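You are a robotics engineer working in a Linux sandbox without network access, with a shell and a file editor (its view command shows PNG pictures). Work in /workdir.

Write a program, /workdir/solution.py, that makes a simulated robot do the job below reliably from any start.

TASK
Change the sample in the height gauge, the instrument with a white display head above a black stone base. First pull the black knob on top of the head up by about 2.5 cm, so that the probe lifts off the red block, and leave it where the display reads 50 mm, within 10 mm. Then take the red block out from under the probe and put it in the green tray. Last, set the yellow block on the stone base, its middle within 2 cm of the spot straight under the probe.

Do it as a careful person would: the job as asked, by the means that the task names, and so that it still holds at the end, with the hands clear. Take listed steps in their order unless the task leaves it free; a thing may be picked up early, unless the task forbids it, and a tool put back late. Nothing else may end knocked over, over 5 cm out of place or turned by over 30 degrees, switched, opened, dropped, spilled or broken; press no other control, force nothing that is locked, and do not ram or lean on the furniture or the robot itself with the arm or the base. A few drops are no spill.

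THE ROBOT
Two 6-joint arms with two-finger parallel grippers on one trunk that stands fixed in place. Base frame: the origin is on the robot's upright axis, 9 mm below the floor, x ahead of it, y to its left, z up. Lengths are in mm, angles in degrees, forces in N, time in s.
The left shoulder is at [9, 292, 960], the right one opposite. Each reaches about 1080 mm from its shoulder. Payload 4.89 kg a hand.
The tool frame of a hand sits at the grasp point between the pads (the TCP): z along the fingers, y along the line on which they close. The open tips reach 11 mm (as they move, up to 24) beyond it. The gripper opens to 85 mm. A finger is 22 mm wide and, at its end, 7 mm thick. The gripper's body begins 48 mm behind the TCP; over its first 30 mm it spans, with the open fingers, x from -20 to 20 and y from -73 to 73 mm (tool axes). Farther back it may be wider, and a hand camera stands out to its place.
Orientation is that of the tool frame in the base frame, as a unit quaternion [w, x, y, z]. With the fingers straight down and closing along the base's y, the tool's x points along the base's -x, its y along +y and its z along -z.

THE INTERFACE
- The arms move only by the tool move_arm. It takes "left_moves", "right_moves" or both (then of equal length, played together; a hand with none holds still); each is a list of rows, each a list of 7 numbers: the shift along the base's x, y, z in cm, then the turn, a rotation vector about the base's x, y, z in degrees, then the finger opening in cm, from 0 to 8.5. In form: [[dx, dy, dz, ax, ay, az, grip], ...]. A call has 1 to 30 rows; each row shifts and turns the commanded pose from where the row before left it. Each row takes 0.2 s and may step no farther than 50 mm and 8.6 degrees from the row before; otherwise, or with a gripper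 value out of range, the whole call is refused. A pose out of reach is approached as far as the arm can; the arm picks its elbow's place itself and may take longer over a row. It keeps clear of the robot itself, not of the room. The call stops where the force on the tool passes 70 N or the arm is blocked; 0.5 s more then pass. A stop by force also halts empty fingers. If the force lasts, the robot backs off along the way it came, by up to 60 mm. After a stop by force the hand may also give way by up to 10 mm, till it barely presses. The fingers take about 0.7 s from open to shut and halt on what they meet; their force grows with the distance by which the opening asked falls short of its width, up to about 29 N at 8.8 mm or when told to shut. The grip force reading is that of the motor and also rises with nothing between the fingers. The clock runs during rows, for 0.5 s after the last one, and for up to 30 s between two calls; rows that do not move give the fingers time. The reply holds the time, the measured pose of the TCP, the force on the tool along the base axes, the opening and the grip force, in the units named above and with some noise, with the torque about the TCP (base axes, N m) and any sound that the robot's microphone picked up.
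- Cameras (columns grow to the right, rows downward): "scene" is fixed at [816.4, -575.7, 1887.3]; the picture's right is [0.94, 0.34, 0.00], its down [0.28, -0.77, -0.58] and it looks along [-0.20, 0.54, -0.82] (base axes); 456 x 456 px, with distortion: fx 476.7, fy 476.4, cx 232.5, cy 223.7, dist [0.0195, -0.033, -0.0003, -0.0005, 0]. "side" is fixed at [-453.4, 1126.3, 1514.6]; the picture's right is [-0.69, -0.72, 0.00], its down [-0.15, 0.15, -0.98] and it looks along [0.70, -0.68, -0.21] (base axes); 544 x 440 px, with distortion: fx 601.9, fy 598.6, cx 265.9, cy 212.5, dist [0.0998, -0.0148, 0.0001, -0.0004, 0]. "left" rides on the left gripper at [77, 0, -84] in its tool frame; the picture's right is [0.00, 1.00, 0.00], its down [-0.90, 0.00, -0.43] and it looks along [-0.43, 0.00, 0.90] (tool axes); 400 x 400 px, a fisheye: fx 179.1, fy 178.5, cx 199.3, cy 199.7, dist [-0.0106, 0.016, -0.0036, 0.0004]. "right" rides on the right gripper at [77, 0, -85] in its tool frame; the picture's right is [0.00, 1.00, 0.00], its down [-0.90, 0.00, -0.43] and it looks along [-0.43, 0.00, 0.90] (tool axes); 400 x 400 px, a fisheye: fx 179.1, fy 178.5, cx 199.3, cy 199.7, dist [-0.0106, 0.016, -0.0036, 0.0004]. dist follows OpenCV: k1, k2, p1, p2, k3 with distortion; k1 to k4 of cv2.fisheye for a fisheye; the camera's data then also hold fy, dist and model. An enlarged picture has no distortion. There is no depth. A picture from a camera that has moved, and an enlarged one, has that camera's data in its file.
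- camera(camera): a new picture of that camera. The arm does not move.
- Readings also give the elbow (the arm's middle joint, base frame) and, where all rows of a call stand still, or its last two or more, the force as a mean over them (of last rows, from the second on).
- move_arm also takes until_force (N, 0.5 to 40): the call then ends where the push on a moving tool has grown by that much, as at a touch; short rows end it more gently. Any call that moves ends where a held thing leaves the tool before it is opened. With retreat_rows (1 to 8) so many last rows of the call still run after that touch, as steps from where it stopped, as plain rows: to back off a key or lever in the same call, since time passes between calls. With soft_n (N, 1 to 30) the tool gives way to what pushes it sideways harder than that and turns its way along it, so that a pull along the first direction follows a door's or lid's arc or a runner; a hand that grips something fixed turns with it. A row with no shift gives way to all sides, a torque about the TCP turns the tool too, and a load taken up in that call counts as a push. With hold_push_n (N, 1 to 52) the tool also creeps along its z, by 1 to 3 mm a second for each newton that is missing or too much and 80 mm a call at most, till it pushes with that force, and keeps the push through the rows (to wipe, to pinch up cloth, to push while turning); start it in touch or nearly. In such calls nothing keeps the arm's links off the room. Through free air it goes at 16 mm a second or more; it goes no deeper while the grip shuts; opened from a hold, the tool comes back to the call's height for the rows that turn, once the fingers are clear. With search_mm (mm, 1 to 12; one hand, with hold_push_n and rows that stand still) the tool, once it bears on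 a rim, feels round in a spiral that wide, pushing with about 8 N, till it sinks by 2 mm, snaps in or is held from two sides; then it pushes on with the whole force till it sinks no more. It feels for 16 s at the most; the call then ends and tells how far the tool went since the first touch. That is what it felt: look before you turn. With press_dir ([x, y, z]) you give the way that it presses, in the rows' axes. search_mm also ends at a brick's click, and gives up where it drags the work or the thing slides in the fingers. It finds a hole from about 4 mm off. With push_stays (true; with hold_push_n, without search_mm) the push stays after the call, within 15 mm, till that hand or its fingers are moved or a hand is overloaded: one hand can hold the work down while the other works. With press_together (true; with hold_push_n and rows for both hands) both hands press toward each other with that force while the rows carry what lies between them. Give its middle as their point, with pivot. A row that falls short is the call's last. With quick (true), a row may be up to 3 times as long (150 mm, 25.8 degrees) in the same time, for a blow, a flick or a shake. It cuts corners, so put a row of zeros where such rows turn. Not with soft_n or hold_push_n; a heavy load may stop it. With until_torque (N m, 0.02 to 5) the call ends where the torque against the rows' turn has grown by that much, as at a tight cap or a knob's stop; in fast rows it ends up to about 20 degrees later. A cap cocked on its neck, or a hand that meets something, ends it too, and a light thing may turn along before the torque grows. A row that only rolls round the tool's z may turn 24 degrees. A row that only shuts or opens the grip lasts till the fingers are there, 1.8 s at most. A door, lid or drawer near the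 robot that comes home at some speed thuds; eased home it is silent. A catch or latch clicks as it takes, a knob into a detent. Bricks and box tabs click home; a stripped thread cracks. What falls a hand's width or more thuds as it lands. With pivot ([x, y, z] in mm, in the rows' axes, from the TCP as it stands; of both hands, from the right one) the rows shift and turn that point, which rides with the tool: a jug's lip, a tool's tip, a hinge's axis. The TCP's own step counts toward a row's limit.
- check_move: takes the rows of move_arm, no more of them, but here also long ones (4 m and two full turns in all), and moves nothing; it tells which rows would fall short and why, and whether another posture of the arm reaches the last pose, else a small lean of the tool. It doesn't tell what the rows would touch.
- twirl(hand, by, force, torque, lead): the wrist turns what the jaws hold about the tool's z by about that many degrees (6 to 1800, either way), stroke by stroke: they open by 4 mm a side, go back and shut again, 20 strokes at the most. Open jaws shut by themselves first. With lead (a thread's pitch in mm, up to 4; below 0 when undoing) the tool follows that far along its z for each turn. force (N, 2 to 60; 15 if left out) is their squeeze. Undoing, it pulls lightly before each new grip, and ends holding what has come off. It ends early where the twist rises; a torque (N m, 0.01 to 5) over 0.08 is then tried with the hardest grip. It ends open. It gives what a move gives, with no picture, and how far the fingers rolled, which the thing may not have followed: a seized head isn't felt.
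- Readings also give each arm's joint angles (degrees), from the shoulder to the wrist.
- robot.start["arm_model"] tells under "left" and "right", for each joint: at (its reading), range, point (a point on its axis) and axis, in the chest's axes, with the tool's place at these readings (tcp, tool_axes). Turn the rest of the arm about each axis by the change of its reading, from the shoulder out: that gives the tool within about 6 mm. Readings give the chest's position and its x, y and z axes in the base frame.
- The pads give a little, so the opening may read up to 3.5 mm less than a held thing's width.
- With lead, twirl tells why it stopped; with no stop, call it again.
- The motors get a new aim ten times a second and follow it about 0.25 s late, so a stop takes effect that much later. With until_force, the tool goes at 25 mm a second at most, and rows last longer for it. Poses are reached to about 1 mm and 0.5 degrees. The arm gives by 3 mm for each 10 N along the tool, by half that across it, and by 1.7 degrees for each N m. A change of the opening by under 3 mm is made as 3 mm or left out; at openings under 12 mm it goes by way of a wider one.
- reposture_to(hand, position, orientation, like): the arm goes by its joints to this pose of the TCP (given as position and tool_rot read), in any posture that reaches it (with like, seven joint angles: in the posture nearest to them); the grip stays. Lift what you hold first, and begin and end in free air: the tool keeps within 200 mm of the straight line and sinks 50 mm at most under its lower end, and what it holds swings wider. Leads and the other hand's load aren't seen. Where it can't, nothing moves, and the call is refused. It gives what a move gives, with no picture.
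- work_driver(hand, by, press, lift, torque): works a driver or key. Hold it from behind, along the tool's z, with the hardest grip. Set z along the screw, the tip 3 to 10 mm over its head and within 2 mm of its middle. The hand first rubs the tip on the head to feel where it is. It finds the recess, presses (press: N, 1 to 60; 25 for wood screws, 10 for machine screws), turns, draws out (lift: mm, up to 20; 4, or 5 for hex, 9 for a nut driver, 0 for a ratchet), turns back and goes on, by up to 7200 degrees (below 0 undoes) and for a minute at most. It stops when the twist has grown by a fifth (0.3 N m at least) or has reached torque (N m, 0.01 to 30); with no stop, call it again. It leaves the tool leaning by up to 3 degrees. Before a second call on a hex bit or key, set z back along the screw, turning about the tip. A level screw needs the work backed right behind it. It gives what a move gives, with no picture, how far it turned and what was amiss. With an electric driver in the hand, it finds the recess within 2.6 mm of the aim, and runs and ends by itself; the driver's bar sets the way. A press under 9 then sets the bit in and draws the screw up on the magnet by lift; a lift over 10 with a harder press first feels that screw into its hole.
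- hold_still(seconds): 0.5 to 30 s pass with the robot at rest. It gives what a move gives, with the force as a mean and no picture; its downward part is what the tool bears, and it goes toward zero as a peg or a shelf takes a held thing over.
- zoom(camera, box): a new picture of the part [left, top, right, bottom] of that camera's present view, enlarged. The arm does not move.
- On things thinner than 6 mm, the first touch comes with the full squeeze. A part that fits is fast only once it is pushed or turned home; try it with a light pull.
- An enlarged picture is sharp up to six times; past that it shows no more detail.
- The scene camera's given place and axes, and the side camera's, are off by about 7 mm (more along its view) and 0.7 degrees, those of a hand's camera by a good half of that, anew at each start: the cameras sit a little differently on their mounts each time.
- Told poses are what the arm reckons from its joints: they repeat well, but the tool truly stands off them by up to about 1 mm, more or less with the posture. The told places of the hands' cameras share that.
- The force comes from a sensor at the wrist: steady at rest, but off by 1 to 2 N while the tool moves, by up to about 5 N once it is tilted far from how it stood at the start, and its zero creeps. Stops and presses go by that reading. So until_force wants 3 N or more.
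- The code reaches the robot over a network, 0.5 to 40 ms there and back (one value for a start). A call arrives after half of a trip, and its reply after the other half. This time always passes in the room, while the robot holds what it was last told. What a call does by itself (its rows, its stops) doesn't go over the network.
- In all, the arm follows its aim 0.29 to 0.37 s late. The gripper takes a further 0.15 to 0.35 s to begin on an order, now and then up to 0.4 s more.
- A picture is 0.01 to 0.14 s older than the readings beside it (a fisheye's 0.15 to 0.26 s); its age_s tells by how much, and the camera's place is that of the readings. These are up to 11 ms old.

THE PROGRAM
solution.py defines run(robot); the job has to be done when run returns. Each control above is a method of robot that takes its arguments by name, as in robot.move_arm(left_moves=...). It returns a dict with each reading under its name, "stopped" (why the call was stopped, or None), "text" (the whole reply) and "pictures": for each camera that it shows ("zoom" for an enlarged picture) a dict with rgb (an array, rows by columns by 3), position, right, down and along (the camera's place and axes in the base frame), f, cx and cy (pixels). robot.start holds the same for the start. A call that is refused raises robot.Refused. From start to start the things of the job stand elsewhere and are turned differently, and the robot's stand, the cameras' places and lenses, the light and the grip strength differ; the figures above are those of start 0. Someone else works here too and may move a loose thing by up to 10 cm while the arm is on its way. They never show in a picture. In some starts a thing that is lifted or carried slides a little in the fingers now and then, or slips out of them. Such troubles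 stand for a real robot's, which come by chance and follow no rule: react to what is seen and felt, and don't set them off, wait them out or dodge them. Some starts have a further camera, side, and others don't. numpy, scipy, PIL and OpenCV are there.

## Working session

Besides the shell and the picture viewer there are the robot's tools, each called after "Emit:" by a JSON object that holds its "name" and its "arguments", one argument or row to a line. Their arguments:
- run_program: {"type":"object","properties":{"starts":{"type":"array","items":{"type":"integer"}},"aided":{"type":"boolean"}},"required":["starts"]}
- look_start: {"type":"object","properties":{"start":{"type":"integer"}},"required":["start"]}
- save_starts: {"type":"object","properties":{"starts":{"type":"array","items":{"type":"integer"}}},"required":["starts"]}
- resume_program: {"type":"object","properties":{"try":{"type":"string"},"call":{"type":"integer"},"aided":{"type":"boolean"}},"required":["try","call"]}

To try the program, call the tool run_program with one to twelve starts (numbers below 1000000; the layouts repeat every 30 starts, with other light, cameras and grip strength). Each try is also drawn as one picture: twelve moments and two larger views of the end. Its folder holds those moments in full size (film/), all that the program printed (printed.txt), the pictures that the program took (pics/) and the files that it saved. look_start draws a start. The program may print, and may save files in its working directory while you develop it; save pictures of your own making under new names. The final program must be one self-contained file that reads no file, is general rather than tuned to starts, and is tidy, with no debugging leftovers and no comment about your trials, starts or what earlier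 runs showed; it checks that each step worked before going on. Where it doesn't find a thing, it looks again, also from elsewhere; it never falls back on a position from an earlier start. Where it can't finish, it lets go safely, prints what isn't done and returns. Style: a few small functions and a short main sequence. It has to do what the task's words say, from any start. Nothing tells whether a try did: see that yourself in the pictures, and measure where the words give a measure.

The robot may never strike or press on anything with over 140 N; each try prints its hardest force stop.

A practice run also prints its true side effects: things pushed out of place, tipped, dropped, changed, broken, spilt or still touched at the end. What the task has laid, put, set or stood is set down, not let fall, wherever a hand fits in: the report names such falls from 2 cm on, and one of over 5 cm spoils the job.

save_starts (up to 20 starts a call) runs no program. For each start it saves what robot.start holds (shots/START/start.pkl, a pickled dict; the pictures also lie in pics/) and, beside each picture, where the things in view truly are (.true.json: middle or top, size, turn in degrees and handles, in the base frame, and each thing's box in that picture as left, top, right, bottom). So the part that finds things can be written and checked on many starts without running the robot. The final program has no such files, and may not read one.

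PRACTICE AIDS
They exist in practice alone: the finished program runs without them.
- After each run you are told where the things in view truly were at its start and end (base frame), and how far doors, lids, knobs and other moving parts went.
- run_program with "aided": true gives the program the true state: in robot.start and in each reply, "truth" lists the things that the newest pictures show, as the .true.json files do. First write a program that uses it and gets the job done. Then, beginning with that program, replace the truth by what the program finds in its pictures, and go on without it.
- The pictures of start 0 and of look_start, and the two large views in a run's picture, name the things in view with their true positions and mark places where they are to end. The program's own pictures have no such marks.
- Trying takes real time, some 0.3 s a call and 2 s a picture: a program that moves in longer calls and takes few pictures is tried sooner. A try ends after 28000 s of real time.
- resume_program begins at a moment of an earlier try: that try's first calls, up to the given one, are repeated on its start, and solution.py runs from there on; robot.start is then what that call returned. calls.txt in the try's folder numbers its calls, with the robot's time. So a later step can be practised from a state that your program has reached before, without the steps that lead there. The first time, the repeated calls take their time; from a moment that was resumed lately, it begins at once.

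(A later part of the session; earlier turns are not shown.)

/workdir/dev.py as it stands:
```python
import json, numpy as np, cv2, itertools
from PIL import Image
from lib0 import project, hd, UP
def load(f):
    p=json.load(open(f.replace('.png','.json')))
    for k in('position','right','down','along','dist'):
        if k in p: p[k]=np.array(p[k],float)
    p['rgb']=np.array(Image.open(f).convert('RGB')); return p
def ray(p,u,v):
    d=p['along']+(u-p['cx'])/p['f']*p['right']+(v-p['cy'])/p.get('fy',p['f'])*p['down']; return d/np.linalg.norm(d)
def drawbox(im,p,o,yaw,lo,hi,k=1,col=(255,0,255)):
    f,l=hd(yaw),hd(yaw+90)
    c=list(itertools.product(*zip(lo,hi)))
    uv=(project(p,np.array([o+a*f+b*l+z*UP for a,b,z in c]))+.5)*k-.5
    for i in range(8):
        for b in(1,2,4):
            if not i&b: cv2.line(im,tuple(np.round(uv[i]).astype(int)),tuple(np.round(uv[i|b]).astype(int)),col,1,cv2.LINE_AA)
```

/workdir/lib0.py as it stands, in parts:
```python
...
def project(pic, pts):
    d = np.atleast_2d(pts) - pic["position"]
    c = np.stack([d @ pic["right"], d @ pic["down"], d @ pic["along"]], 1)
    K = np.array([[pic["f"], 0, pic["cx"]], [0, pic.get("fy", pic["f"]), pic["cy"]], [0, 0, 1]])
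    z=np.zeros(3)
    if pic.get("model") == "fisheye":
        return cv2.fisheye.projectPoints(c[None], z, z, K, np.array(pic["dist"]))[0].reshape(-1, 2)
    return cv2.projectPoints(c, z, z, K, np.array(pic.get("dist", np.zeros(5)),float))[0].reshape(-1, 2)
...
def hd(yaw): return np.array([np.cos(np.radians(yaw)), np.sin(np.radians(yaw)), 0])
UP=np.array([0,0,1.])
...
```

Emit:
{"name": "save_starts", "arguments": {
  "starts": [30,32,33,36,39,40,41,48,49,55,57,59,62,70,78,85]
}}

```text
shots/30: start.pkl, pics/000_scene.true.json, pics/000_right.true.json, pics/000_left.true.json, pics/000_side.true.json
shots/32: start.pkl, pics/000_scene.true.json, pics/000_right.true.json, pics/000_left.true.json, pics/000_side.true.json
shots/33: start.pkl, pics/000_scene.true.json, pics/000_right.true.json, pics/000_left.true.json, pics/000_side.true.json
shots/36: start.pkl, pics/000_scene.true.json, pics/000_right.true.json, pics/000_left.true.json, pics/000_side.true.json
shots/39: start.pkl, pics/000_scene.true.json, pics/000_right.true.json, pics/000_left.true.json, pics/000_side.true.json
shots/40: start.pkl, pics/000_scene.true.json, pics/000_right.true.json, pics/000_left.true.json, pics/000_side.true.json
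shots/41: start.pkl, pics/000_scene.true.json, pics/000_right.true.json, pics/000_left.true.json, pics/000_side.true.json
shots/48: start.pkl, pics/000_scene.true.json, pics/000_right.true.json, pics/000_left.true.json, pics/000_side.true.json
shots/49: start.pkl, pics/000_scene.true.json, pics/000_right.true.json, pics/000_left.true.json, pics/000_side.true.json
shots/55: start.pkl, pics/000_scene.true.json, pics/000_right.true.json, pics/000_left.true.json, pics/000_side.true.json
shots/57: start.pkl, pics/000_scene.true.json, pics/000_right.true.json, pics/000_left.true.json, pics/000_side.true.json
shots/59: start.pkl, pics/000_scene.true.json, pics/000_right.true.json, pics/000_left.true.json, pics/000_side.true.json
shots/62: start.pkl, pics/000_scene.true.json, pics/000_right.true.json, pics/000_left.true.json, pics/000_side.true.json
shots/70: start.pkl, pics/000_scene.true.json, pics/000_right.true.json, pics/000_left.true.json, pics/000_side.true.json
shots/78: start.pkl, pics/000_scene.true.json, pics/000_right.true.json, pics/000_left.true.json, pics/000_side.true.json
shots/85: start.pkl, pics/000_scene.true.json, pics/000_right.true.json, pics/000_left.true.json, pics/000_side.true.json
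```

```bash
cd /workdir; cat > t.py <<'E'
from dev import *
import pickle,glob
rows=[];r2=[]
for f in sorted(glob.glob('runs/005_*/data.pkl')):
    D=pickle.load(open(f,'rb'))
    rows.append(cv2.resize(D[0]['gauge']['rgb'],(330,330)))
    col=[]
    for d in D:
        A,yaw=d['A'],d['yaw']
        u,v=np.meshgrid(np.arange(36,-36,-.4),np.arange(210,170,-.4))
        P=A+hd(yaw)*-26+u[...,None]*hd(yaw+90)+v[...,None]*UP
        m=project(d['disp'],P.reshape(-1,3)).reshape(*u.shape,2).astype(np.float32)
        col.append(cv2.remap(d['disp']['rgb'],m,None,cv2.INTER_LINEAR))
    r2.append(np.vstack(col))
rows.append(rows[0]*0)
a=np.vstack([np.hstack(rows[:4]),np.hstack(rows[4:])]); b=np.hstack(r2)
b=np.pad(b,((0,0),(0,a.shape[1]-b.shape[1]),(0,0)))
Image.fromarray(np.vstack([a,b])).save('pics/a.png')
for i in (0,30,2,32,62,10,40,70,18,48,78):
    s=pickle.load(open(f'shots/{i}/start.pkl','rb')); t=json.load(open(f'shots/{i}/pics/000_scene.true.json'))['things']
    print(i,s['pictures']['scene']['position'],s['pictures']['scene']['f'],list(s['pictures']),[x.get('centre') for x in t[1:4]])
E
python3 t.py
```

```text
0 [ 816.4 -575.7 1887.3] 476.7 ['scene', 'right', 'left', 'side'] [[829.0, 122.0, 905.0], [962.0, -131.0, 879.0], [757.0, -19.0, 870.0]]
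30 [ 509.5 -647.5 1767. ] 610.8 ['scene', 'right', 'left', 'side'] [[878.0, 173.0, 890.0], [1012.0, -81.0, 864.0], [807.0, 32.0, 855.0]]
2 [ 713.2 1038.6 1701.9] 369.5 ['scene', 'right', 'left', 'side'] [[1065.0, 533.0, 900.0], [967.0, 106.0, 874.0], [918.0, 408.0, 865.0]]
32 [ 616.4  974.1 1782.2] 321.5 ['scene', 'right', 'left', 'side'] [[1065.0, 533.0, 902.0], [967.0, 106.0, 876.0], [918.0, 408.0, 867.0]]
62 [ 728.3 1011.3 1736. ] 363.7 ['scene', 'right', 'left', 'side'] [[1065.0, 533.0, 894.0], [967.0, 106.0, 868.0], [918.0, 408.0, 859.0]]
10 [ 908.4  918.9 1949.6] 585.3 ['scene', 'right', 'left', 'side'] [[855.0, 163.0, 887.0], [920.0, -198.0, 861.0], [779.0, -41.0, 852.0]]
40 [ 716.9  735.5 1640.8] 464.5 ['scene', 'right', 'left', 'side'] [[855.0, 162.0, 893.0], [920.0, -199.0, 867.0], [779.0, -41.0, 858.0]]
70 [1385.6 -873.9 1845.5] 567.8 ['scene', 'right', 'left', 'side'] [[855.0, 163.0, 888.0], [920.0, -198.0, 862.0], [779.0, -41.0, 853.0]]
18 [1167.  -646.4 2126.5] 471.4 ['scene', 'right', 'left', 'side'] [[207.0, -906.0, 890.0], [-16.0, -993.0, 864.0], [94.0, -746.0, 855.0]]
48 [ 607.   669.6 1746.7] 483.3 ['scene', 'right', 'left', 'side'] [[815.0, 98.0, 896.0], [902.0, -125.0, 870.0], [656.0, -15.0, 861.0]]
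78 [ 657.6 -629.5 1841.8] 463.9 ['scene', 'right', 'left', 'side'] [[815.0, 98.0, 895.0], [902.0, -125.0, 869.0], [656.0, -15.0, 860.0]]
```

View /workdir/pics/a.png

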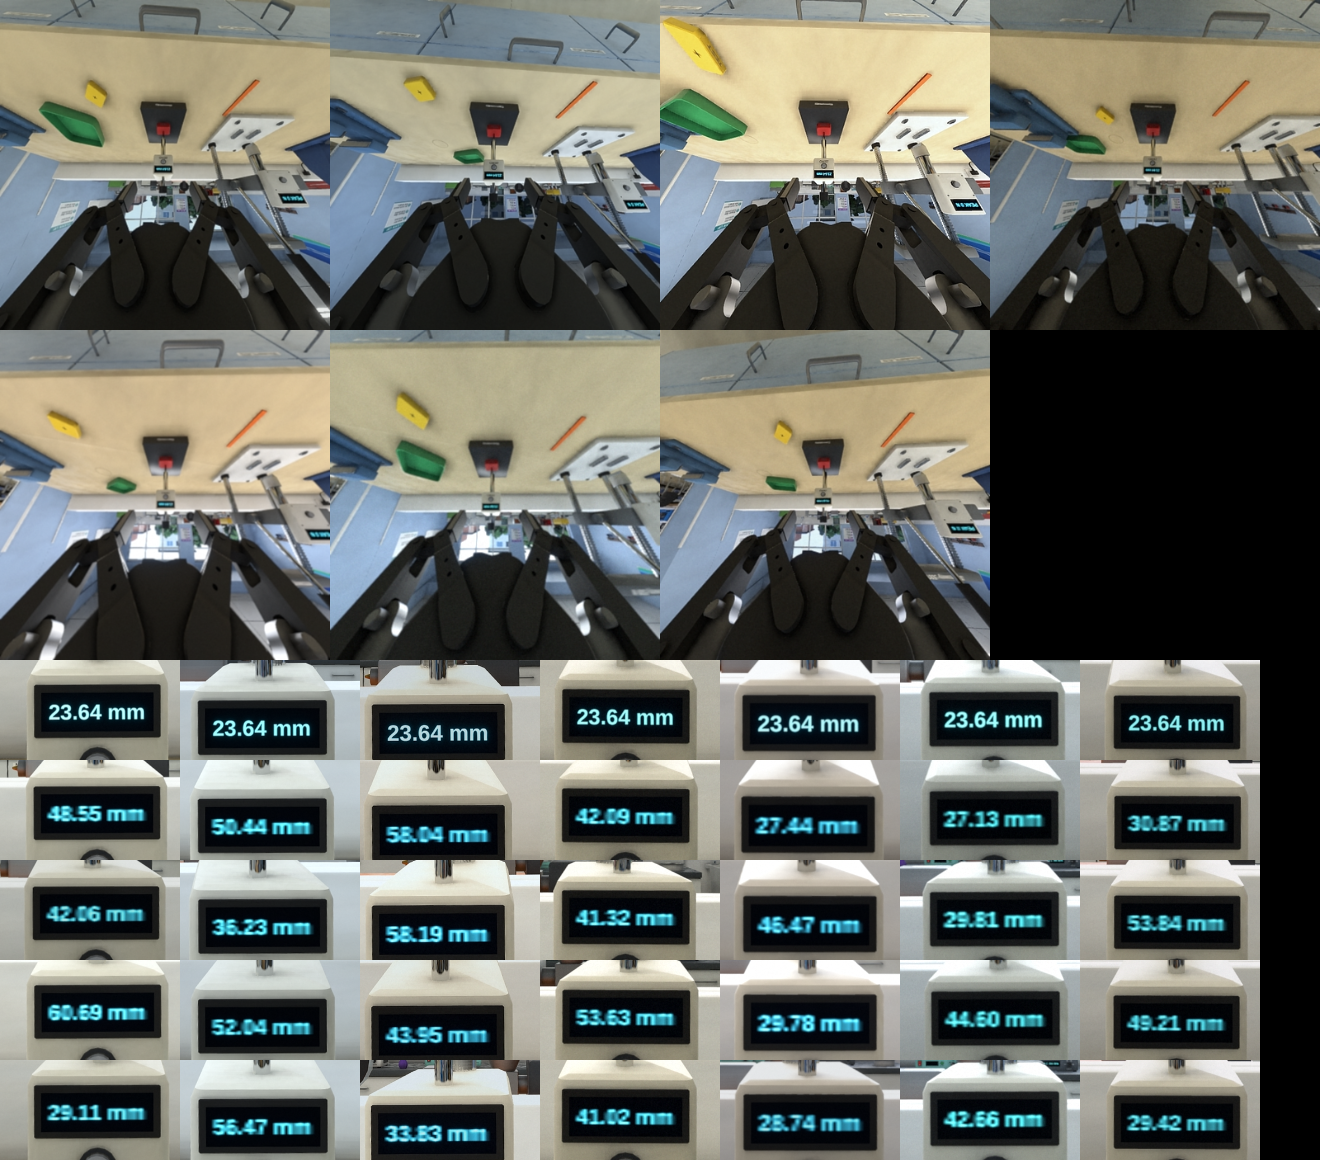

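```bash
cd /workdir; cat > t.py <<'E'
from dev import *
import pickle,glob,collections
items=[]
for d in glob.glob('shots/*'):
    s=pickle.load(open(d+'/start.pkl','rb')); T={x['name']:x for x in json.load(open(d+'/pics/000_scene.true.json'))['things']}
    items.append(('scene',s['pictures']['scene'],T))
for f in sorted(glob.glob('runs/005_*/data.pkl')):
    for d in pickle.load(open(f,'rb'))[:2]: items.append(('hand',d['raw'],d['T']))
def scores(rgb):
    r,g,b=np.moveaxis(rgb.astype(np.float32),2,0); m=rgb.max(2)+10.
    return dict(red=(r-np.maximum(g,b)-np.abs(g-b))/m,yellow=(np.minimum(r,g)-b-.5*np.abs(r-g))/m,green=(g-np.maximum(r,b))/m)
S=collections.defaultdict(list)
for kind,p,T in items:
    sc=scores(p['rgb'])
    for n,c in(('test block','red'),('marked drilling block','yellow'),('finished parts tray','green')):
        t=T[n]; uv=project(p,np.array(t['centre']))[0]; R=t['size'][0]*p['f']/np.linalg.norm(t['centre']-p['position'])
        y,x=np.mgrid[:p['rgb'].shape[0],:p['rgb'].shape[1]]; d=np.hypot(x-uv[0],y-uv[1])
        ins=sc[c][d<R*.5]; out=sc[c][(d>R*1.1)&(d<R*(1.6 if c!='green' else 1.2))]
        S[kind,c].append([np.percentile(ins,60),np.percentile(ins,90),np.percentile(out,50),np.percentile(out,95)])
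for k,v in S.items():
    v=np.array(v); print(k,'in60,in90,out50,out95 min',v.min(0).round(2),'med',np.median(v,0).round(2),'max',v.max(0).round(2))
ims=[]
for i in (3,50,54):
    p=items[i][1]; sc=scores(p['rgb'])
    ims.append(np.vstack([cv2.resize(x,(400,400)) for x in(p['rgb'],(np.dstack([sc['red'],sc['green']*1.5,sc['yellow']])*330).clip(0,255).astype(np.uint8))]))
Image.fromarray(np.hstack(ims)).save('pics/a.png')
E
python3 t.py
```

```text
('scene', 'red') in60,in90,out50,out95 min [ 0.08  0.62 -0.2  -0.1 ] med [ 0.64  0.67 -0.08 -0.01] max [0.68 0.72 0.05 0.11]
('scene', 'yellow') in60,in90,out50,out95 min [0.15 0.46 0.09 0.11] med [0.49 0.51 0.14 0.16] max [0.57 0.58 0.19 0.2 ]
('scene', 'green') in60,in90,out50,out95 min [-0.01  0.32 -0.16 -0.12] med [ 0.36  0.39 -0.08 -0.04] max [0.43 0.45 0.01 0.03]
('hand', 'red') in60,in90,out50,out95 min [ 0.55  0.63 -0.15 -0.06] med [ 0.6   0.66 -0.08 -0.01] max [ 0.65  0.68 -0.03  0.02]
('hand', 'yellow') in60,in90,out50,out95 min [0.31 0.48 0.   0.14] med [0.49 0.51 0.15 0.18] max [0.54 0.55 0.17 0.19]
('hand', 'green') in60,in90,out50,out95 min [ 0.33  0.36 -0.09 -0.01] med [ 0.38  0.41 -0.07  0.  ] max [ 0.39  0.43 -0.02  0.12]
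```

View /workdir/pics/a.png

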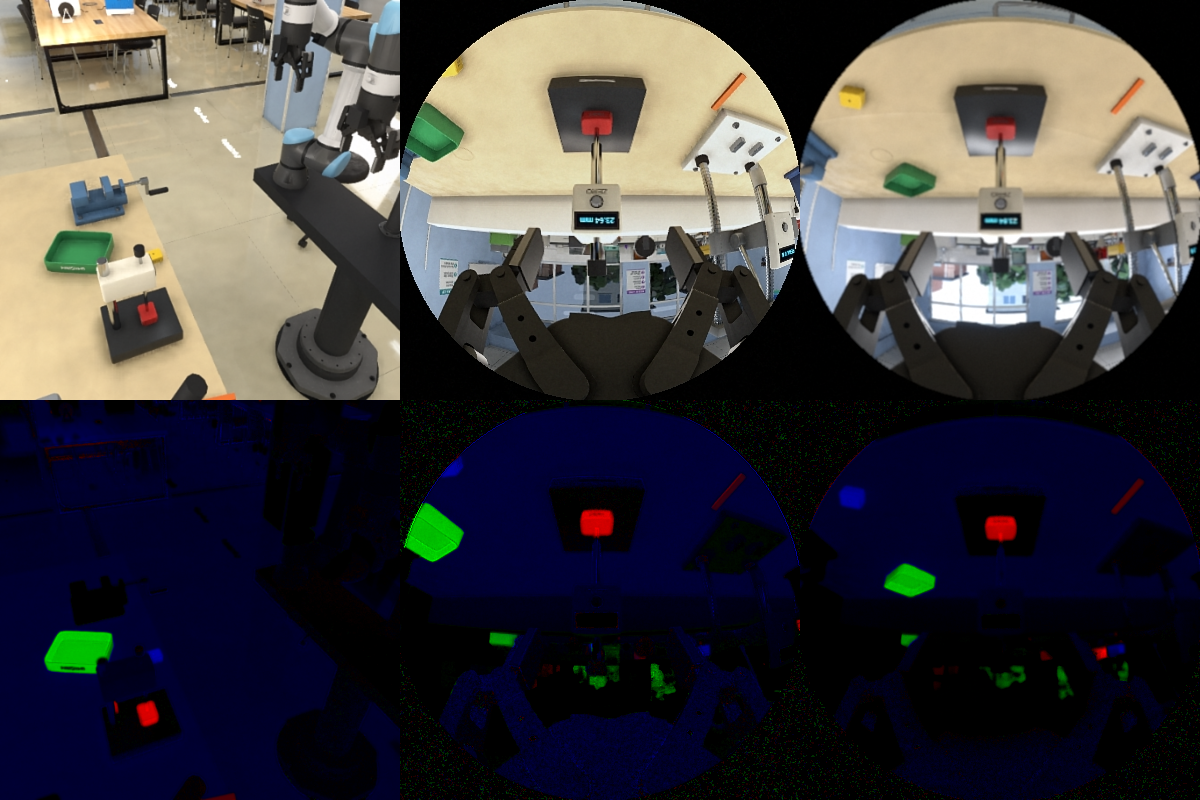

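```bash
cd /workdir; cat > part1.py <<'E'
"""Change the sample in the height gauge.

Lengths are in mm and angles in degrees, in the robot's base frame.
A place is [x, y, z, yaw]: the middle of a thing's foot and its heading. The gauge's place is
the spot on the stone under the probe, heading from the display toward the column.
A pose is [x, y, z, yaw, tilt]: a hand's TCP, its fingers tilted from straight down toward yaw.
"""
from itertools import product

import cv2
import numpy as np
from scipy.optimize import least_squares
from scipy.spatial.transform import Rotation

UP = np.array([0.0, 0.0, 1.0])

# The things, as [ahead, left, up] from their places.
BLOCK = (40, 50, 22)
TRAY, TRAY_FLOOR = (179, 140, 40), 5
STONE, STONE_MIDDLE = (180, 150, 35), np.array([20, 0, -35])
VICE = (190, 140, 100)
DISPLAY = np.array([-26.0, 0.0, 188.0])
KNOB_OVER_TIP = 218
BENCH_GUESS = 850

# The display's digits 0 to 9, each 10 rows of 6 grey levels.
DIGITS = (
    #DIGITS
)


class Trouble(Exception):
    """A step can't be done."""


# ---------------------------------------------------------------- geometry

def unit(vectors):
    return vectors / np.linalg.norm(vectors, axis=-1, keepdims=True)


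def wrap(angle, period=360):
    return (angle + period / 2) % period - period / 2


def bearing(vector):
    return np.degrees(np.arctan2(vector[1], vector[0]))


def level_axes(yaw):
    c, s = np.cos(np.radians(yaw)), np.sin(np.radians(yaw))
    return np.array([[c, s, 0], [-s, c, 0], [0, 0, 1]])


def world(place, offsets):
    """Base-frame points for [ahead, left, up] offsets from a place or pose."""
    return place[:3] + np.asarray(offsets) @ level_axes(place[3])


def local(place, points):
    return (points - place[:3]) @ level_axes(place[3]).T


def prism(size, chamfer):
    """Corners of an upright box whose vertical edges are cut off."""
    a, b = size[0] / 2, size[1] / 2
    return np.array([[i * x, j * y, z] for x, y in ((a - chamfer, b), (a, b - chamfer))
                     for i, j, z in product((-1, 1), (-1, 1), (0, size[2]))])


# ---------------------------------------------------------------- seeing

class View:
    """A picture with its camera; shift corrects the camera's place along its own axes."""

    def __init__(self, picture, shift=(0, 0, 0)):
        self.rgb = picture["rgb"].astype(np.float32)
        self.axes = np.array([picture[key] for key in ("right", "down", "along")])
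        self.eye = picture["position"] + np.asarray(shift) @ self.axes
        self.lens = cv2.fisheye if picture.get("model") == "fisheye" else cv2
        self.dist = np.array(picture.get("dist", np.zeros(4)), float)
        self.matrix = np.array([[picture["f"], 0, picture["cx"]],
                                [0, picture.get("fy", picture["f"]), picture["cy"]], [0, 0, 1]])

    def pixels(self, points):
        seen = ((points - self.eye) @ self.axes.T).reshape(-1, 1, 3)
        pixels, _ = self.lens.projectPoints(seen, np.zeros(3), np.zeros(3), self.matrix, self.dist)
        return pixels.reshape(*points.shape[:-1], 2).astype(np.float32)

    def rays(self, pixels):
        flat = self.lens.undistortPoints(pixels.reshape(-1, 1, 2), self.matrix, self.dist)[:, 0]
        return unit(np.c_[flat, np.ones(len(flat))] @ self.axes)

    def brightness(self, grid):
        """The picture's brightness at a rows-by-columns grid of points in the room."""
        return cv2.remap(self.rgb[..., 1], self.pixels(grid), None, cv2.INTER_LINEAR)


class Outline:
    """A convex silhouette: how far it extends in each direction round its line of sight."""

    def __init__(self, view, rays):
        self.eye, self.aim = view.eye, unit(rays.min(0) + rays.max(0))
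        across = unit(np.cross(self.aim, view.axes[1]))
        angles = np.radians(np.arange(0, 360, 6))[:, None]
        self.fan = np.cos(angles) * across + np.sin(angles) * np.cross(self.aim, across)
        self.extents = self.extents_of(rays)

    def extents_of(self, rays):
        return (rays / (rays @ self.aim)[:, None] @ self.fan.T).max(0)

    def misfit(self, corners):
        rays = corners - self.eye
        return (self.extents_of(rays) - self.extents) * np.linalg.norm(rays.mean(0))

    def at_height(self, z):
        return self.eye + self.aim * (z - self.eye[2]) / min(self.aim[2], -1e-3)


def colour_score(view, colour):
    """A map that is above zero where the picture has that colour."""
    r, g, b = np.moveaxis(cv2.GaussianBlur(view.rgb, (0, 0), 0.6), 2, 0)
    excess, least = {"red": (r - np.maximum(g, b) - abs(g - b), 0.42),
                     "yellow": (np.minimum(r, g) - b - abs(r - g) / 2, 0.32),
                     "green": (g - np.maximum(r, b), 0.15),
                     "blue": (np.minimum(b - r, 3 * (b - g)), 0.3)}[colour]
    return excess / (np.max([r, g, b], 0) + 10) - least


def outlines(view, score):
    """The outlines of the largest patches in which score is above zero, largest first."""
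    mask = (cv2.resize(score, None, fx=3, fy=3) > 0).astype(np.uint8)
    mask = cv2.morphologyEx(mask, cv2.MORPH_OPEN, np.ones((7, 7), np.uint8))
    contours, _ = cv2.findContours(mask, cv2.RETR_EXTERNAL, cv2.CHAIN_APPROX_SIMPLE)
    contours = sorted(contours, key=cv2.contourArea, reverse=True)[:8]
    return [Outline(view, view.rays((cv2.convexHull(c) - 1) / 3)) for c in contours
            if cv2.contourArea(c) > 250]


def fit(parts, guess, free_height=False):
    """(misfit, place) for the place at which each (corners, outline) pair agrees best."""
    free = [0, 1, 2, 3] if free_height else [0, 1, 3]

    def misfits(change):
        place = guess + change @ np.eye(4)[free]
        return np.concatenate([seen.misfit(world(place, corners)) for corners, seen in parts])

    best = least_squares(misfits, np.zeros(len(free)), loss="cauchy", f_scale=1.5, ftol=1e-4)
    return np.abs(best.fun).mean(), guess + best.x @ np.eye(4)[free]


def sightings(view, colour, corners, heights):
    """Yield (misfit, place, outline) for each patch that could be that shape at such a height."""
    size = np.ptp(corners, axis=0)
    for seen, z in product(outlines(view, colour_score(view, colour)), heights):
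        middle = seen.at_height(z + size[2] / 2)
        width = 2 * seen.extents.mean() * np.linalg.norm(middle - seen.eye)
        if 0.6 < width / size.max() < 1.5 and np.hypot(*middle[:2]) < 1500:
            for yaw in (0, 45, 90, 135):
                yield *fit([(corners, seen)], np.r_[middle[:2], z, yaw]), seen


def best_of(fits, worst):
    """What goes with the smallest misfit, or None if even that is too large."""
    misfit, found, *_ = min(fits, key=lambda each: each[0], default=(np.inf, None))
    return found if misfit < worst else None


def stone_outline(view, bounds):
    """The largest dark patch within the outline of the given points."""
    region = np.zeros(view.rgb.shape[:2], np.uint8)
    cv2.fillConvexPoly(region, cv2.convexHull(view.pixels(bounds)).astype(np.int32), 1)
    grey = view.rgb.mean(2)
    limit = np.percentile(grey[region > 0], [10, 90]).mean()
    return outlines(view, np.where(region, limit - grey, -limit))[:1]


def find_gauge(view, bench):
    """The gauge's rough place, from the red block and the stone round it."""
    block, stone = prism(BLOCK, 4), prism(STONE, 1) + STONE_MIDDLE
    reds = {seen: place for _, place, seen in sightings(view, "red", block, [bench + STONE[2]])}
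    return best_of([fit([(block, red), (stone, dark)], np.r_[place[:3], bearing(place) + turn])
                    for red, place in reds.items()
                    for dark in stone_outline(view, place[:3] - prism((280, 280, 35), 80))
                    for turn in (-60, -20, 20, 60)], 6)


def camera_shift(views, tool):
    """How far a hand camera sits off its told place, from the edges of the open finger pads.

    The views are all of that camera; tool holds the TCP and the tool's axes for the first one.
    """
    view, (tcp, axes) = views[0], tool
    edges = [(np.linspace(a, b, 6), np.array(out)) for a, b, out in (
        ((-9, 42.5, 11), (9, 42.5, 11), (0, 0, 2.5)), ((-11, 42.5, -20), (-11, 42.5, 8), (-2.5, 0, 0)),
        ((11, 43.5, 11), (11, 48.5, 11), (0, 0, 2)), ((11, 50, -6), (11, 50, 9), (0, 1.2, 0)))]
    inner, outer = (np.concatenate([(line + side * out) * (1, mirror, 1) for line, out in edges
                                    for mirror in (1, -1)]) @ axes + tcp for side in (-1, 1))
    shift = np.zeros(3)
    for step, count in ((2, 7), (0.5, 4)):
        shifts = shift + step * np.array(list(product(range(-count, count + 1), repeat=3)))
        at = [view.pixels(points - (shifts @ view.axes)[:, None]) for points in (inner, outer)]
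        contrast = 0
        for each in views:
            dark, light = (cv2.remap(each.rgb[..., 1], p, None, cv2.INTER_LINEAR) + 10 for p in at)
            contrast = contrast + np.log(light / dark).clip(-0.2, 1).sum(1)
        shift = shifts[contrast.argmax()]
    return shift


def head_front(view, gauge, middle, half_width, half_height, step):
    """(picture, its points): a piece of the head's front face, as if seen square on."""
    left, up = np.meshgrid(np.arange(half_width - step / 2, -half_width, -step),
                           np.arange(half_height - step / 2, -half_height, -step))
    grid = middle + np.dstack([0 * up, left, up]) @ level_axes(gauge[3])
    return view.brightness(grid), grid


def find_display(view, gauge):
    """The middle of the dark display window, near where the gauge's place puts it, or None."""
    face, grid = head_front(view, gauge, world(gauge, DISPLAY), 50, 40, 0.25)
    window = np.pad(np.zeros((88, 208), np.float32), 12, constant_values=1)
    match = cv2.matchTemplate(np.sqrt(face), window, cv2.TM_CCOEFF_NORMED)
    _, likeness, _, (column, row) = cv2.minMaxLoc(match)
    return grid[row + window.shape[0] // 2, column + window.shape[1] // 2] if likeness > 0.5 else None
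E
cat > t.py <<'E'
from part1 import *
import pickle,glob,json,time
from PIL import Image
np.set_printoptions(precision=1,suppress=True,linewidth=200)
def tool(s,h): return np.array(s[h+'_position']),Rotation.from_quat(np.roll(s[h+'_tool_rot'],-1)).as_matrix().T
ims=[]
for f in sorted(glob.glob('runs/005_*/data.pkl')):
    n=int(f.split('start')[1].split('/')[0]); s=pickle.load(open(f'shots/{n}/start.pkl','rb'))
    D=pickle.load(open(f,'rb')); h='left' if D[0]['A'][1]>0 else 'right'
    t=time.time()
    v0=View(s['pictures'][h])
    sh=camera_shift([v0,View(D[0]['raw'])],tool(s,h)); t=time.time()-t
    sh1=camera_shift([v0],tool(s,h)); v1=View(s['pictures'][h]); v1.rgb=View(D[0]['raw']).rgb; sh2=camera_shift([v1],tool(s,h))
    G=np.r_[D[0]['A'],D[0]['yaw']]
    disp=np.array([local(G,find_display(View(d['disp'],sh),G)) for d in D])
    disp0=np.array([local(G,find_display(View(d['disp']),G)) for d in D])
    red=np.array([local(G,best_of(sightings(View(d['raw'],sh),'red',prism(BLOCK,4),[G[2]]),9)[:3]) for d in D])
    print(n,round(t,2),sh,sh1,sh2,'disp',disp0.mean(0)[1:],disp.mean(0)[1:],disp.std(0)[1:],'red',red.mean(0)[:2])
    for v in (v0,v1):
        tcp,ax=tool(s,h); im=cv2.resize(v.rgb.astype(np.uint8),None,fx=3,fy=3,interpolation=cv2.INTER_CUBIC)
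        for m in(1,-1):
            P=np.array([(-11,42.5,-26),(-11,42.5,11),(11,42.5,11),(11,50,11),(11,50,-10)])*(1,m,1)@ax+tcp-sh@v.axes
            cv2.polylines(im,[(v.pixels(P)*3+1).round().astype(np.int32)],False,(255,0,255))
        ims.append(im[630:930,300:900])
Image.fromarray(np.vstack([np.hstack(ims[i:i+2]) for i in(0,4)])).save('pics/a.png')
E
python3 t.py
```

```text
10 0.07 [ 2.5 -5.5 -4. ] [ 2.5 -5.5 -3.5] [ 2.5 -5.5 -4. ] disp [ -3.1 189.2] [ -0.4 184. ] [0.2 0.1] red [ 2.3 -0.5]
19 0.04 [-3.  -0.5  0. ] [-3.  -0.5  0. ] [  9.5 -10.  -10. ] disp [  3.  183.5] [ -0. 183.] [0.1 0.2] red [ 2.8 -1. ]
22 0.04 [-4.5  1.   5. ] [-4.5  1.   5. ] [ 11.5  -8.5 -12. ] disp [  4.8 180.8] [  0.2 181.4] [0.1 0.2] red [-2.8 -1.3]
23 0.04 [ 0.  -4.5  1.5] [-0.5 -8.  11. ] [ 5.5 -1.5 14.5] disp [  1.4 187.5] [  1.4 182.7] [0.  0.3] red [3.1 2. ]
4 0.04 [ 0.  -1.5  8.5] [ 0.  -0.5 10. ] [  5.5  -8.  -11.5] disp [  0.3 184.7] [  0.4 182.3] [0.2 0.1] red [1.3 0.4]
5 0.04 [ 2.  -3.5 -0.5] [ 1.5 -3.   1. ] [ 3.5 -5.  -5.5] disp [ -1.7 186.6] [  0.2 183. ] [0.2 0.1] red [ 2.1 -0.7]
9 0.04 [ 4.  -4.  -3.5] [ 4.  -3.5 -3. ] [  6.   -6.5 -11. ] disp [ -3.2 185.1] [  1.1 181.3] [0.1 0.1] red [-0.4  0.9]
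```

View /workdir/pics/a.png

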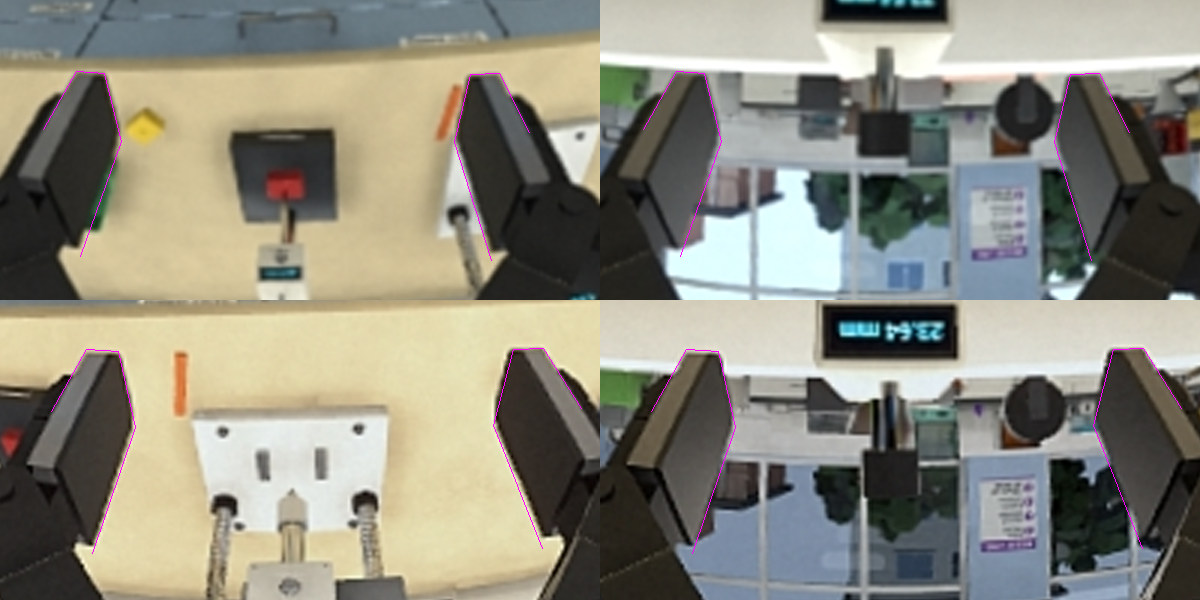

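```bash
cd /workdir; sed -i 's/0.0, 188.0/0.0, 183.0/' part1.py; cat > digits.py <<'E'
from part1 import *
import pickle,glob,json,time
from PIL import Image
np.set_printoptions(precision=2,suppress=True,linewidth=200)
def tool(s,h): return np.array(s[h+'_position']),Rotation.from_quat(np.roll(s[h+'_tool_rot'],-1)).as_matrix().T
L={10:'2364 4855 4206 6069 2911',19:'2364 5044 3623 5204 5647',22:'2364 5804 5819 4395 3383',23:'2364 4209 4132 5363 4102',4:'2364 2744 4647 2978 2874',5:'2364 2713 2981 4460 4266',9:'2364 3087 5384 4921 2942'}
data=[]
for n in L:
    s=pickle.load(open(f'shots/{n}/start.pkl','rb'))
    D=pickle.load(open(f'runs/005_start{n}/data.pkl','rb')); h='left' if D[0]['A'][1]>0 else 'right'
    sh=camera_shift([View(s['pictures'][h]),View(D[0]['raw'])],tool(s,h))
    G=np.r_[D[0]['A'],D[0]['yaw']]
    for d,lab in zip(D,L[n].split()):
        v=View(d['disp'],sh); data.append((n,lab,v,G,find_display(v,G)))
if __name__=='__main__':
    F=[head_front(v,G,m,24,6,.1)[0] for n,lab,v,G,m in data]
    a=np.mean([f for f,d in zip(F,data) if d[1]!='2364'],0); b=np.mean([f for f,d in zip(F,data) if d[1]=='2364'],0)
    for im in(a,b):
        p=im.mean(0); print('minima',[round(24-i*.1,1) for i in range(20,300) if p[i]==p[max(0,i-10):i+11].min()]); p=im[:,40:230].mean(1); i=np.where(p>p.max()/2)[0]; print('rows',6-i[0]*.1,6-i[-1]*.1)
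        p=im.mean(0); print('start',24-np.where(p>p.max()*.4)[0][0]*.1)
    Image.fromarray(np.vstack([a,b]).astype(np.uint8)).save('pics/a.png')
E
python3 digits.py
cat > t2.py <<'E'
from part1 import *
import pickle,glob,json,time,sys
np.set_printoptions(precision=0,suppress=True,linewidth=200)
for n in sorted(int(d[6:]) for d in glob.glob('shots/*')):
    s=pickle.load(open(f'shots/{n}/start.pkl','rb')); T={x['name']:x for x in json.load(open(f'shots/{n}/pics/000_scene.true.json'))['things']}
    v=View(s['pictures']['scene']); t=time.time()
    G=np.r_[T['height gauge anvil']['top'],T['height gauge anvil']['yaw']+90]
    g=find_gauge(v,850); o=[n,'G',None if g is None else wrap(g-G)]
    for name,c,sh,off in(('marked drilling block','yellow',prism(BLOCK,4),90),('finished parts tray','green',prism(TRAY,10),0)):
        F=sorted(sightings(v,c,sh,[850]),key=lambda x:x[0])
        o+=[c[0]]+([round(F[0][0],1),np.r_[F[0][1][:2]-T[name]['centre'][:2],wrap(F[0][1][3]-T[name]['yaw']-off,180)]] if F else [None])
    F=sorted(sightings(v,'blue',prism(VICE,20),[850]),key=lambda x:x[0])
    o+=['v']+[(round(float(f[0]),1),np.r_[local(G,f[1][:3])[:2],wrap(f[1][3]-G[3],180)].round().astype(int).tolist()) for f in {id(f[2]):f for f in F[::-1]}.values()]
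    print(*o,round(time.time()-t,1))
E
python3 t2.py
```

```text
minima [15.3, 8.5, 3.7, -2.7]
rows 2.9 -3.0999999999999996
start 19.9
minima [17.9, 15.4, 10.5, 8.4, 5.8, 3.4, -2.8]
rows 2.8 -3.0999999999999996
start 19.7
0 G [ 1. 15. -9.  0.] y 0.5 [-0. 13.  0.] g 0.9 [ 4. 10.  0.] v (21.8, [-79, -512, -18]) 0.1
1 G [ -0. -13.  -2.  -2.] y 1.9 [ -3. -10.   2.] g 3.2 [-4. -9. -3.] v (36.8, [-54, -551, 1]) 0.1
2 G [13. -7. -4.  1.] y 1.6 [ 13. -13.   0.] g 2.1 [ 18. -23.   1.] v (17.0, [15, -491, -70]) 0.1
3 G [  6. -18.  10.   0.] y 1.8 [  5. -23.   5.] g 3.9 [  7. -26.  -3.] v (12.2, [56, -559, 81]) 0.1
4 G [ -7.  -4. -10.   1.] y 3.5 [ -8.  -3. -17.] g 3.6 [-7.  0. -2.] v (29.3, [-27, -580, -5]) 0.1
5 G [ 3. -6. -6.  1.] y 1.4 [ 3. -4.  5.] g 1.5 [ 4. -1.  1.] v (40.3, [-980, 449, -52]) (6.6, [-41, -535, -2]) 0.1
6 G [-14. -16.  -5.   0.] y 1.8 [-19. -23.   2.] g 1.6 [-10. -24.   3.] v (10.8, [32, -569, 82]) 0.1
7 G [12.  1.  1.  0.] y 1.4 [ 9.  2. -1.] g 3.1 [11. -1. -1.] v (45.2, [-39, -501, -6]) 0.1
8 G [-3. -4.  3. -1.] y 2.5 [-4. -1. -3.] g 4.2 [-5. -8.  0.] v (30.1, [-48, -570, -4]) 0.1
9 G [ -7. -12.   0.   0.] y 2.1 [-10. -20.  -4.] g 2.7 [ -2. -21.   3.] v 0.1
10 G None y 1.3 [16. -8. -1.] g 2.4 [17. -7. -2.] v (11.9, [-1626, -1363, 30]) (11.2, [-2, -636, 70]) 0.1
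11 G [-18.   2.   4.   1.] y 2.7 [-20.  -0.   5.] g 3.4 [-24.  -3.  -3.] v (32.3, [-1412, -1179, 67]) (13.3, [-51, -446, 60]) 0.1
12 G [14. -4. -4.  1.] y 3.2 [13. -3. -1.] g 3.2 [17. -5.  1.] v (12.6, [7, -578, 38]) 0.1
13 G [ 9. 21.  2.  1.] y 1.5 [ 8. 18.  3.] g 1.5 [14. 22.  2.] v (16.4, [-277, 369, 90]) 0.1
14 G [-20.  -9.   4.   3.] y 2.3 [-14.  -4.  -1.] g 3.8 [-14.   2.  -2.] v 0.1
15 G [-11.  -9.   9.   0.] y 3.9 [ -8.  -9. -35.] g 4.8 [-9.  1. -1.] v (12.0, [-44, -640, 2]) 0.1
16 G [ 16. -16. -10.  -1.] y 2.0 [ 15. -13.  -2.] g 2.8 [ 15. -17.  -4.] v (30.5, [8, -497, 3]) 0.1
17 G [-3. -1. -6.  0.] y 1.1 [-2. -4. -2.] g 1.1 [ 1. -5.  1.] v (8.1, [-10, -471, -2]) 0.1
18 G [-21. -26.   6.  -1.] y 3.1 [-26. -24.  18.] g 12.3 [-23. -28.  -2.] v (43.3, [-528, -311, 82]) (31.9, [-1123, -847, 83]) (17.9, [-758, -1616, 81]) (17.0, [-1577, -624, 41]) (12.4, [-35, -570, 65]) (5.2, [-1000, -1301, 42]) 0.1
19 G [ 4. 10. -1. -1.] y 3.6 [ 5.  9. 26.] g 3.6 [ 4. 15.  1.] v (37.4, [-531, -719, 39]) (11.8, [28, -522, 3]) 0.1
20 G [11. -7. -9.  0.] y 1.6 [12. -6. -6.] g 3.9 [10. -0.  0.] v (21.3, [-653, 359, -49]) (11.5, [-33, -540, 0]) 0.1
21 G [  5. -13.  -7.   1.] y 1.7 [  3. -16.   5.] g 3.9 [  3. -22.  -0.] v (11.2, [7, -507, -5]) 0.1
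22 G [-12.   5.   4.   1.] y 4.1 [-10.   6.  20.] g 5.5 [-9. 14. -0.] v (37.6, [78, 960, -87]) (19.8, [-53, -619, -3]) 0.1
23 G [ 1. -1.  2. -1.] y 1.4 [0. 0. 3.] g 3.8 [3. 3. 8.] v (23.2, [-561, -784, -90]) (20.8, [-562, -233, 89]) (11.9, [-25, -419, 79]) 0.1
24 G [-10. -13. -10.   1.] y 1.5 [-12. -12.  -0.] g 2.6 [-10. -10.   1.] v (20.7, [-17, -516, -7]) 0.1
25 G [-4.  3. 10.  1.] y 2.5 [ -6.  -0. -11.] g 3.6 [-3.  0.  0.] v (41.2, [-1425, -68, -9]) (13.5, [-1826, -1244, 41]) (16.6, [-1285, -323, 44]) (15.0, [-40, -604, 43]) 0.1
26 G [13.  2.  4. -1.] y 3.8 [13.  4. 24.] g 6.0 [12. 10.  9.] v (13.1, [48, -513, 74]) 0.1
27 G [ 8. 17.  6. -1.] y 2.9 [ 13.  23. -14.] g 6.2 [ 9. 41.  5.] v (39.8, [-473, -279, -85]) (25.9, [-5, -484, -28]) (8.8, [154, -973, -82]) 0.1
28 G [-6.  4.  4. -1.] y 1.8 [-8.  2. -3.] g 3.3 [-7.  1. -2.] v (20.9, [-1073, -852, 49]) (13.8, [-21, -599, 16]) 0.1
29 G [-6. 18. -5. -0.] y 1.5 [-6. 18. 10.] g 1.8 [-4. 16. -0.] v (33.1, [-754, -402, -10]) (21.1, [28, -520, -3]) 0.1
30 G [ -8. -18.   6.  -0.] y 2.3 [ -7. -12.   7.] g 5.3 [-18. -13.   4.] v (27.3, [-7, 987, 85]) 0.1
32 G [ 12. -20.  -6.  -0.] y 0.8 [  9. -25.   1.] g 0.6 [ 12. -36.  -0.] v (13.8, [-10, -461, -14]) 0.1
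33 G [18. 12.  0. -0.] y 6.9 [18. 26. 73.] g 6.0 [23.  1. -6.] v (13.3, [56, -515, 64]) 0.1
36 G [-7.  8.  8.  1.] y 2.6 [-7. 11. -1.] g 4.3 [-6. 10. -4.] v (36.8, [-1171, 906, -52]) 0.1
39 G [ -5.   4. -10.  -1.] y 1.9 [-7.  8. -3.] g 3.1 [-11.   4.  -1.] v 0.1
40 G [ -1. -21.   3.   1.] y 1.3 [ -1. -28.  -5.] g 1.6 [  2. -31.   0.] v (9.5, [-19, -666, 63]) 0.1
41 G [11.  2.  0.  1.] y 2.4 [14.  2. 18.] g 3.2 [7. 9. 0.] v (45.3, [-1164, -397, 11]) (23.7, [31, -469, 56]) (14.0, [-1420, 519, -38]) 0.1
48 G [ 7. -3.  0.  0.] y 2.4 [ 7. -4. 14.] g 11.6 [ 7. -1. -0.] v (11.7, [-54, -534, 78]) 0.1
49 G [20.  5. -2. -0.] y 2.3 [18.  9. -2.] g 2.6 [20.  2. -3.] v (37.9, [-806, 805, -22]) 0.1
55 G [  4. -14.  10.   1.] y 2.6 [  2. -18. -17.] g 3.1 [  2. -23.   3.] v (14.8, [-40, -635, 36]) 0.1
57 G [11.  6.  8.  1.] y 2.2 [8. 7. 8.] g 2.2 [ 1.  4. -1.] v (46.4, [-653, -375, 76]) (36.5, [-1205, -1348, 70]) (38.2, [-942, -1781, 86]) (29.9, [-1611, -853, 39]) (15.3, [-1360, -939, 42]) (9.6, [-928, -1411, 48]) (12.3, [-32, -549, 56]) 0.2
59 G [  5. -12.  -8.  -0.] y 1.8 [  6. -11.  -1.] g 2.0 [  6. -10.   1.] v (10.7, [44, -536, -5]) 0.1
62 G [5. 5. 2. 1.] y 2.2 [7. 8. 0.] g 4.2 [17.  8.  1.] v (18.0, [-28, -419, -23]) 0.1
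70 G [12. 14.  8. -0.] y 1.5 [15. 12. -0.] g 3.3 [16. 14.  0.] v (29.0, [23, -635, -17]) 0.1
78 G [-3.  3.  1. -1.] y 2.0 [-5.  3.  9.] g 3.1 [-6.  5.  1.] v (26.1, [-1156, 1201, -62]) 0.1
85 G [ 4. -4.  1. -3.] y 3.7 [-1.  2.  5.] g 4.7 [ 5. -0. -2.] v (36.5, [-974, -536, 1]) (32.0, [-2041, -275, -3]) (18.2, [-39, -605, -2]) 0.1
```

```bash
cd /workdir; cat >> dev.py <<'E'
import pickle,glob
def truth(n):
    T={}
    for f in glob.glob(f'shots/{n}/pics/*.true.json'):
        T.update({x['name']:x for x in json.load(open(f))['things']})
    return T
def start(n): return pickle.load(open(f'shots/{n}/start.pkl','rb'))
def allstarts(): return sorted(int(d[6:]) for d in glob.glob('shots/*'))
E
cat > t.py <<'E'
from dev import *
from part1 import *
ims=[]
print([n for n in allstarts() if 'bench vice handle' in truth(n)])
for n,cam in((2,'scene'),(6,'scene'),(28,'scene'),(21,'scene'),(17,'scene'),(29,'scene')):
    T=truth(n); p=start(n)['pictures'][cam]; v=View(p)
    z=T['finished parts tray']['foot_top_z'][0]
    tr=best_of(sightings(v,'green',prism(TRAY,10),[z]),9)
    p['position']=p['position']+np.r_[T['finished parts tray']['centre'][:2]-tr[:2],0]
    if 'bench vice handle' not in T: continue
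    h=T['bench vice handle']; yaw=bearing(h['axis']); o=np.r_[h['pivot'][:2],z]+hd(yaw)*160
    k=4; im=cv2.resize(p['rgb'],None,fx=k,fy=k,interpolation=cv2.INTER_CUBIC)
    for lo,hi in[((-85,-75,0),(85,75,15)),((-55,-50,55),(85,50,105)),((-255,-10,5),(-85,10,88))]: drawbox(im,p,o,yaw,lo,hi,k)
    c=(project(p,o+UP*50-hd(yaw)*60)[0]*k); w=int(220*k*p['f']/np.linalg.norm(o-p['position']))
    ims.append(cv2.resize(cv2.getRectSubPix(im,(2*w,2*w),tuple(c)),(400,400)))
while len(ims)<6: ims.append(ims[0]*0)
Image.fromarray(np.vstack([np.hstack(ims[:3]),np.hstack(ims[3:6])])).save('pics/a.png')
E
python3 t.py
```

```text
[2, 49, 62]
```

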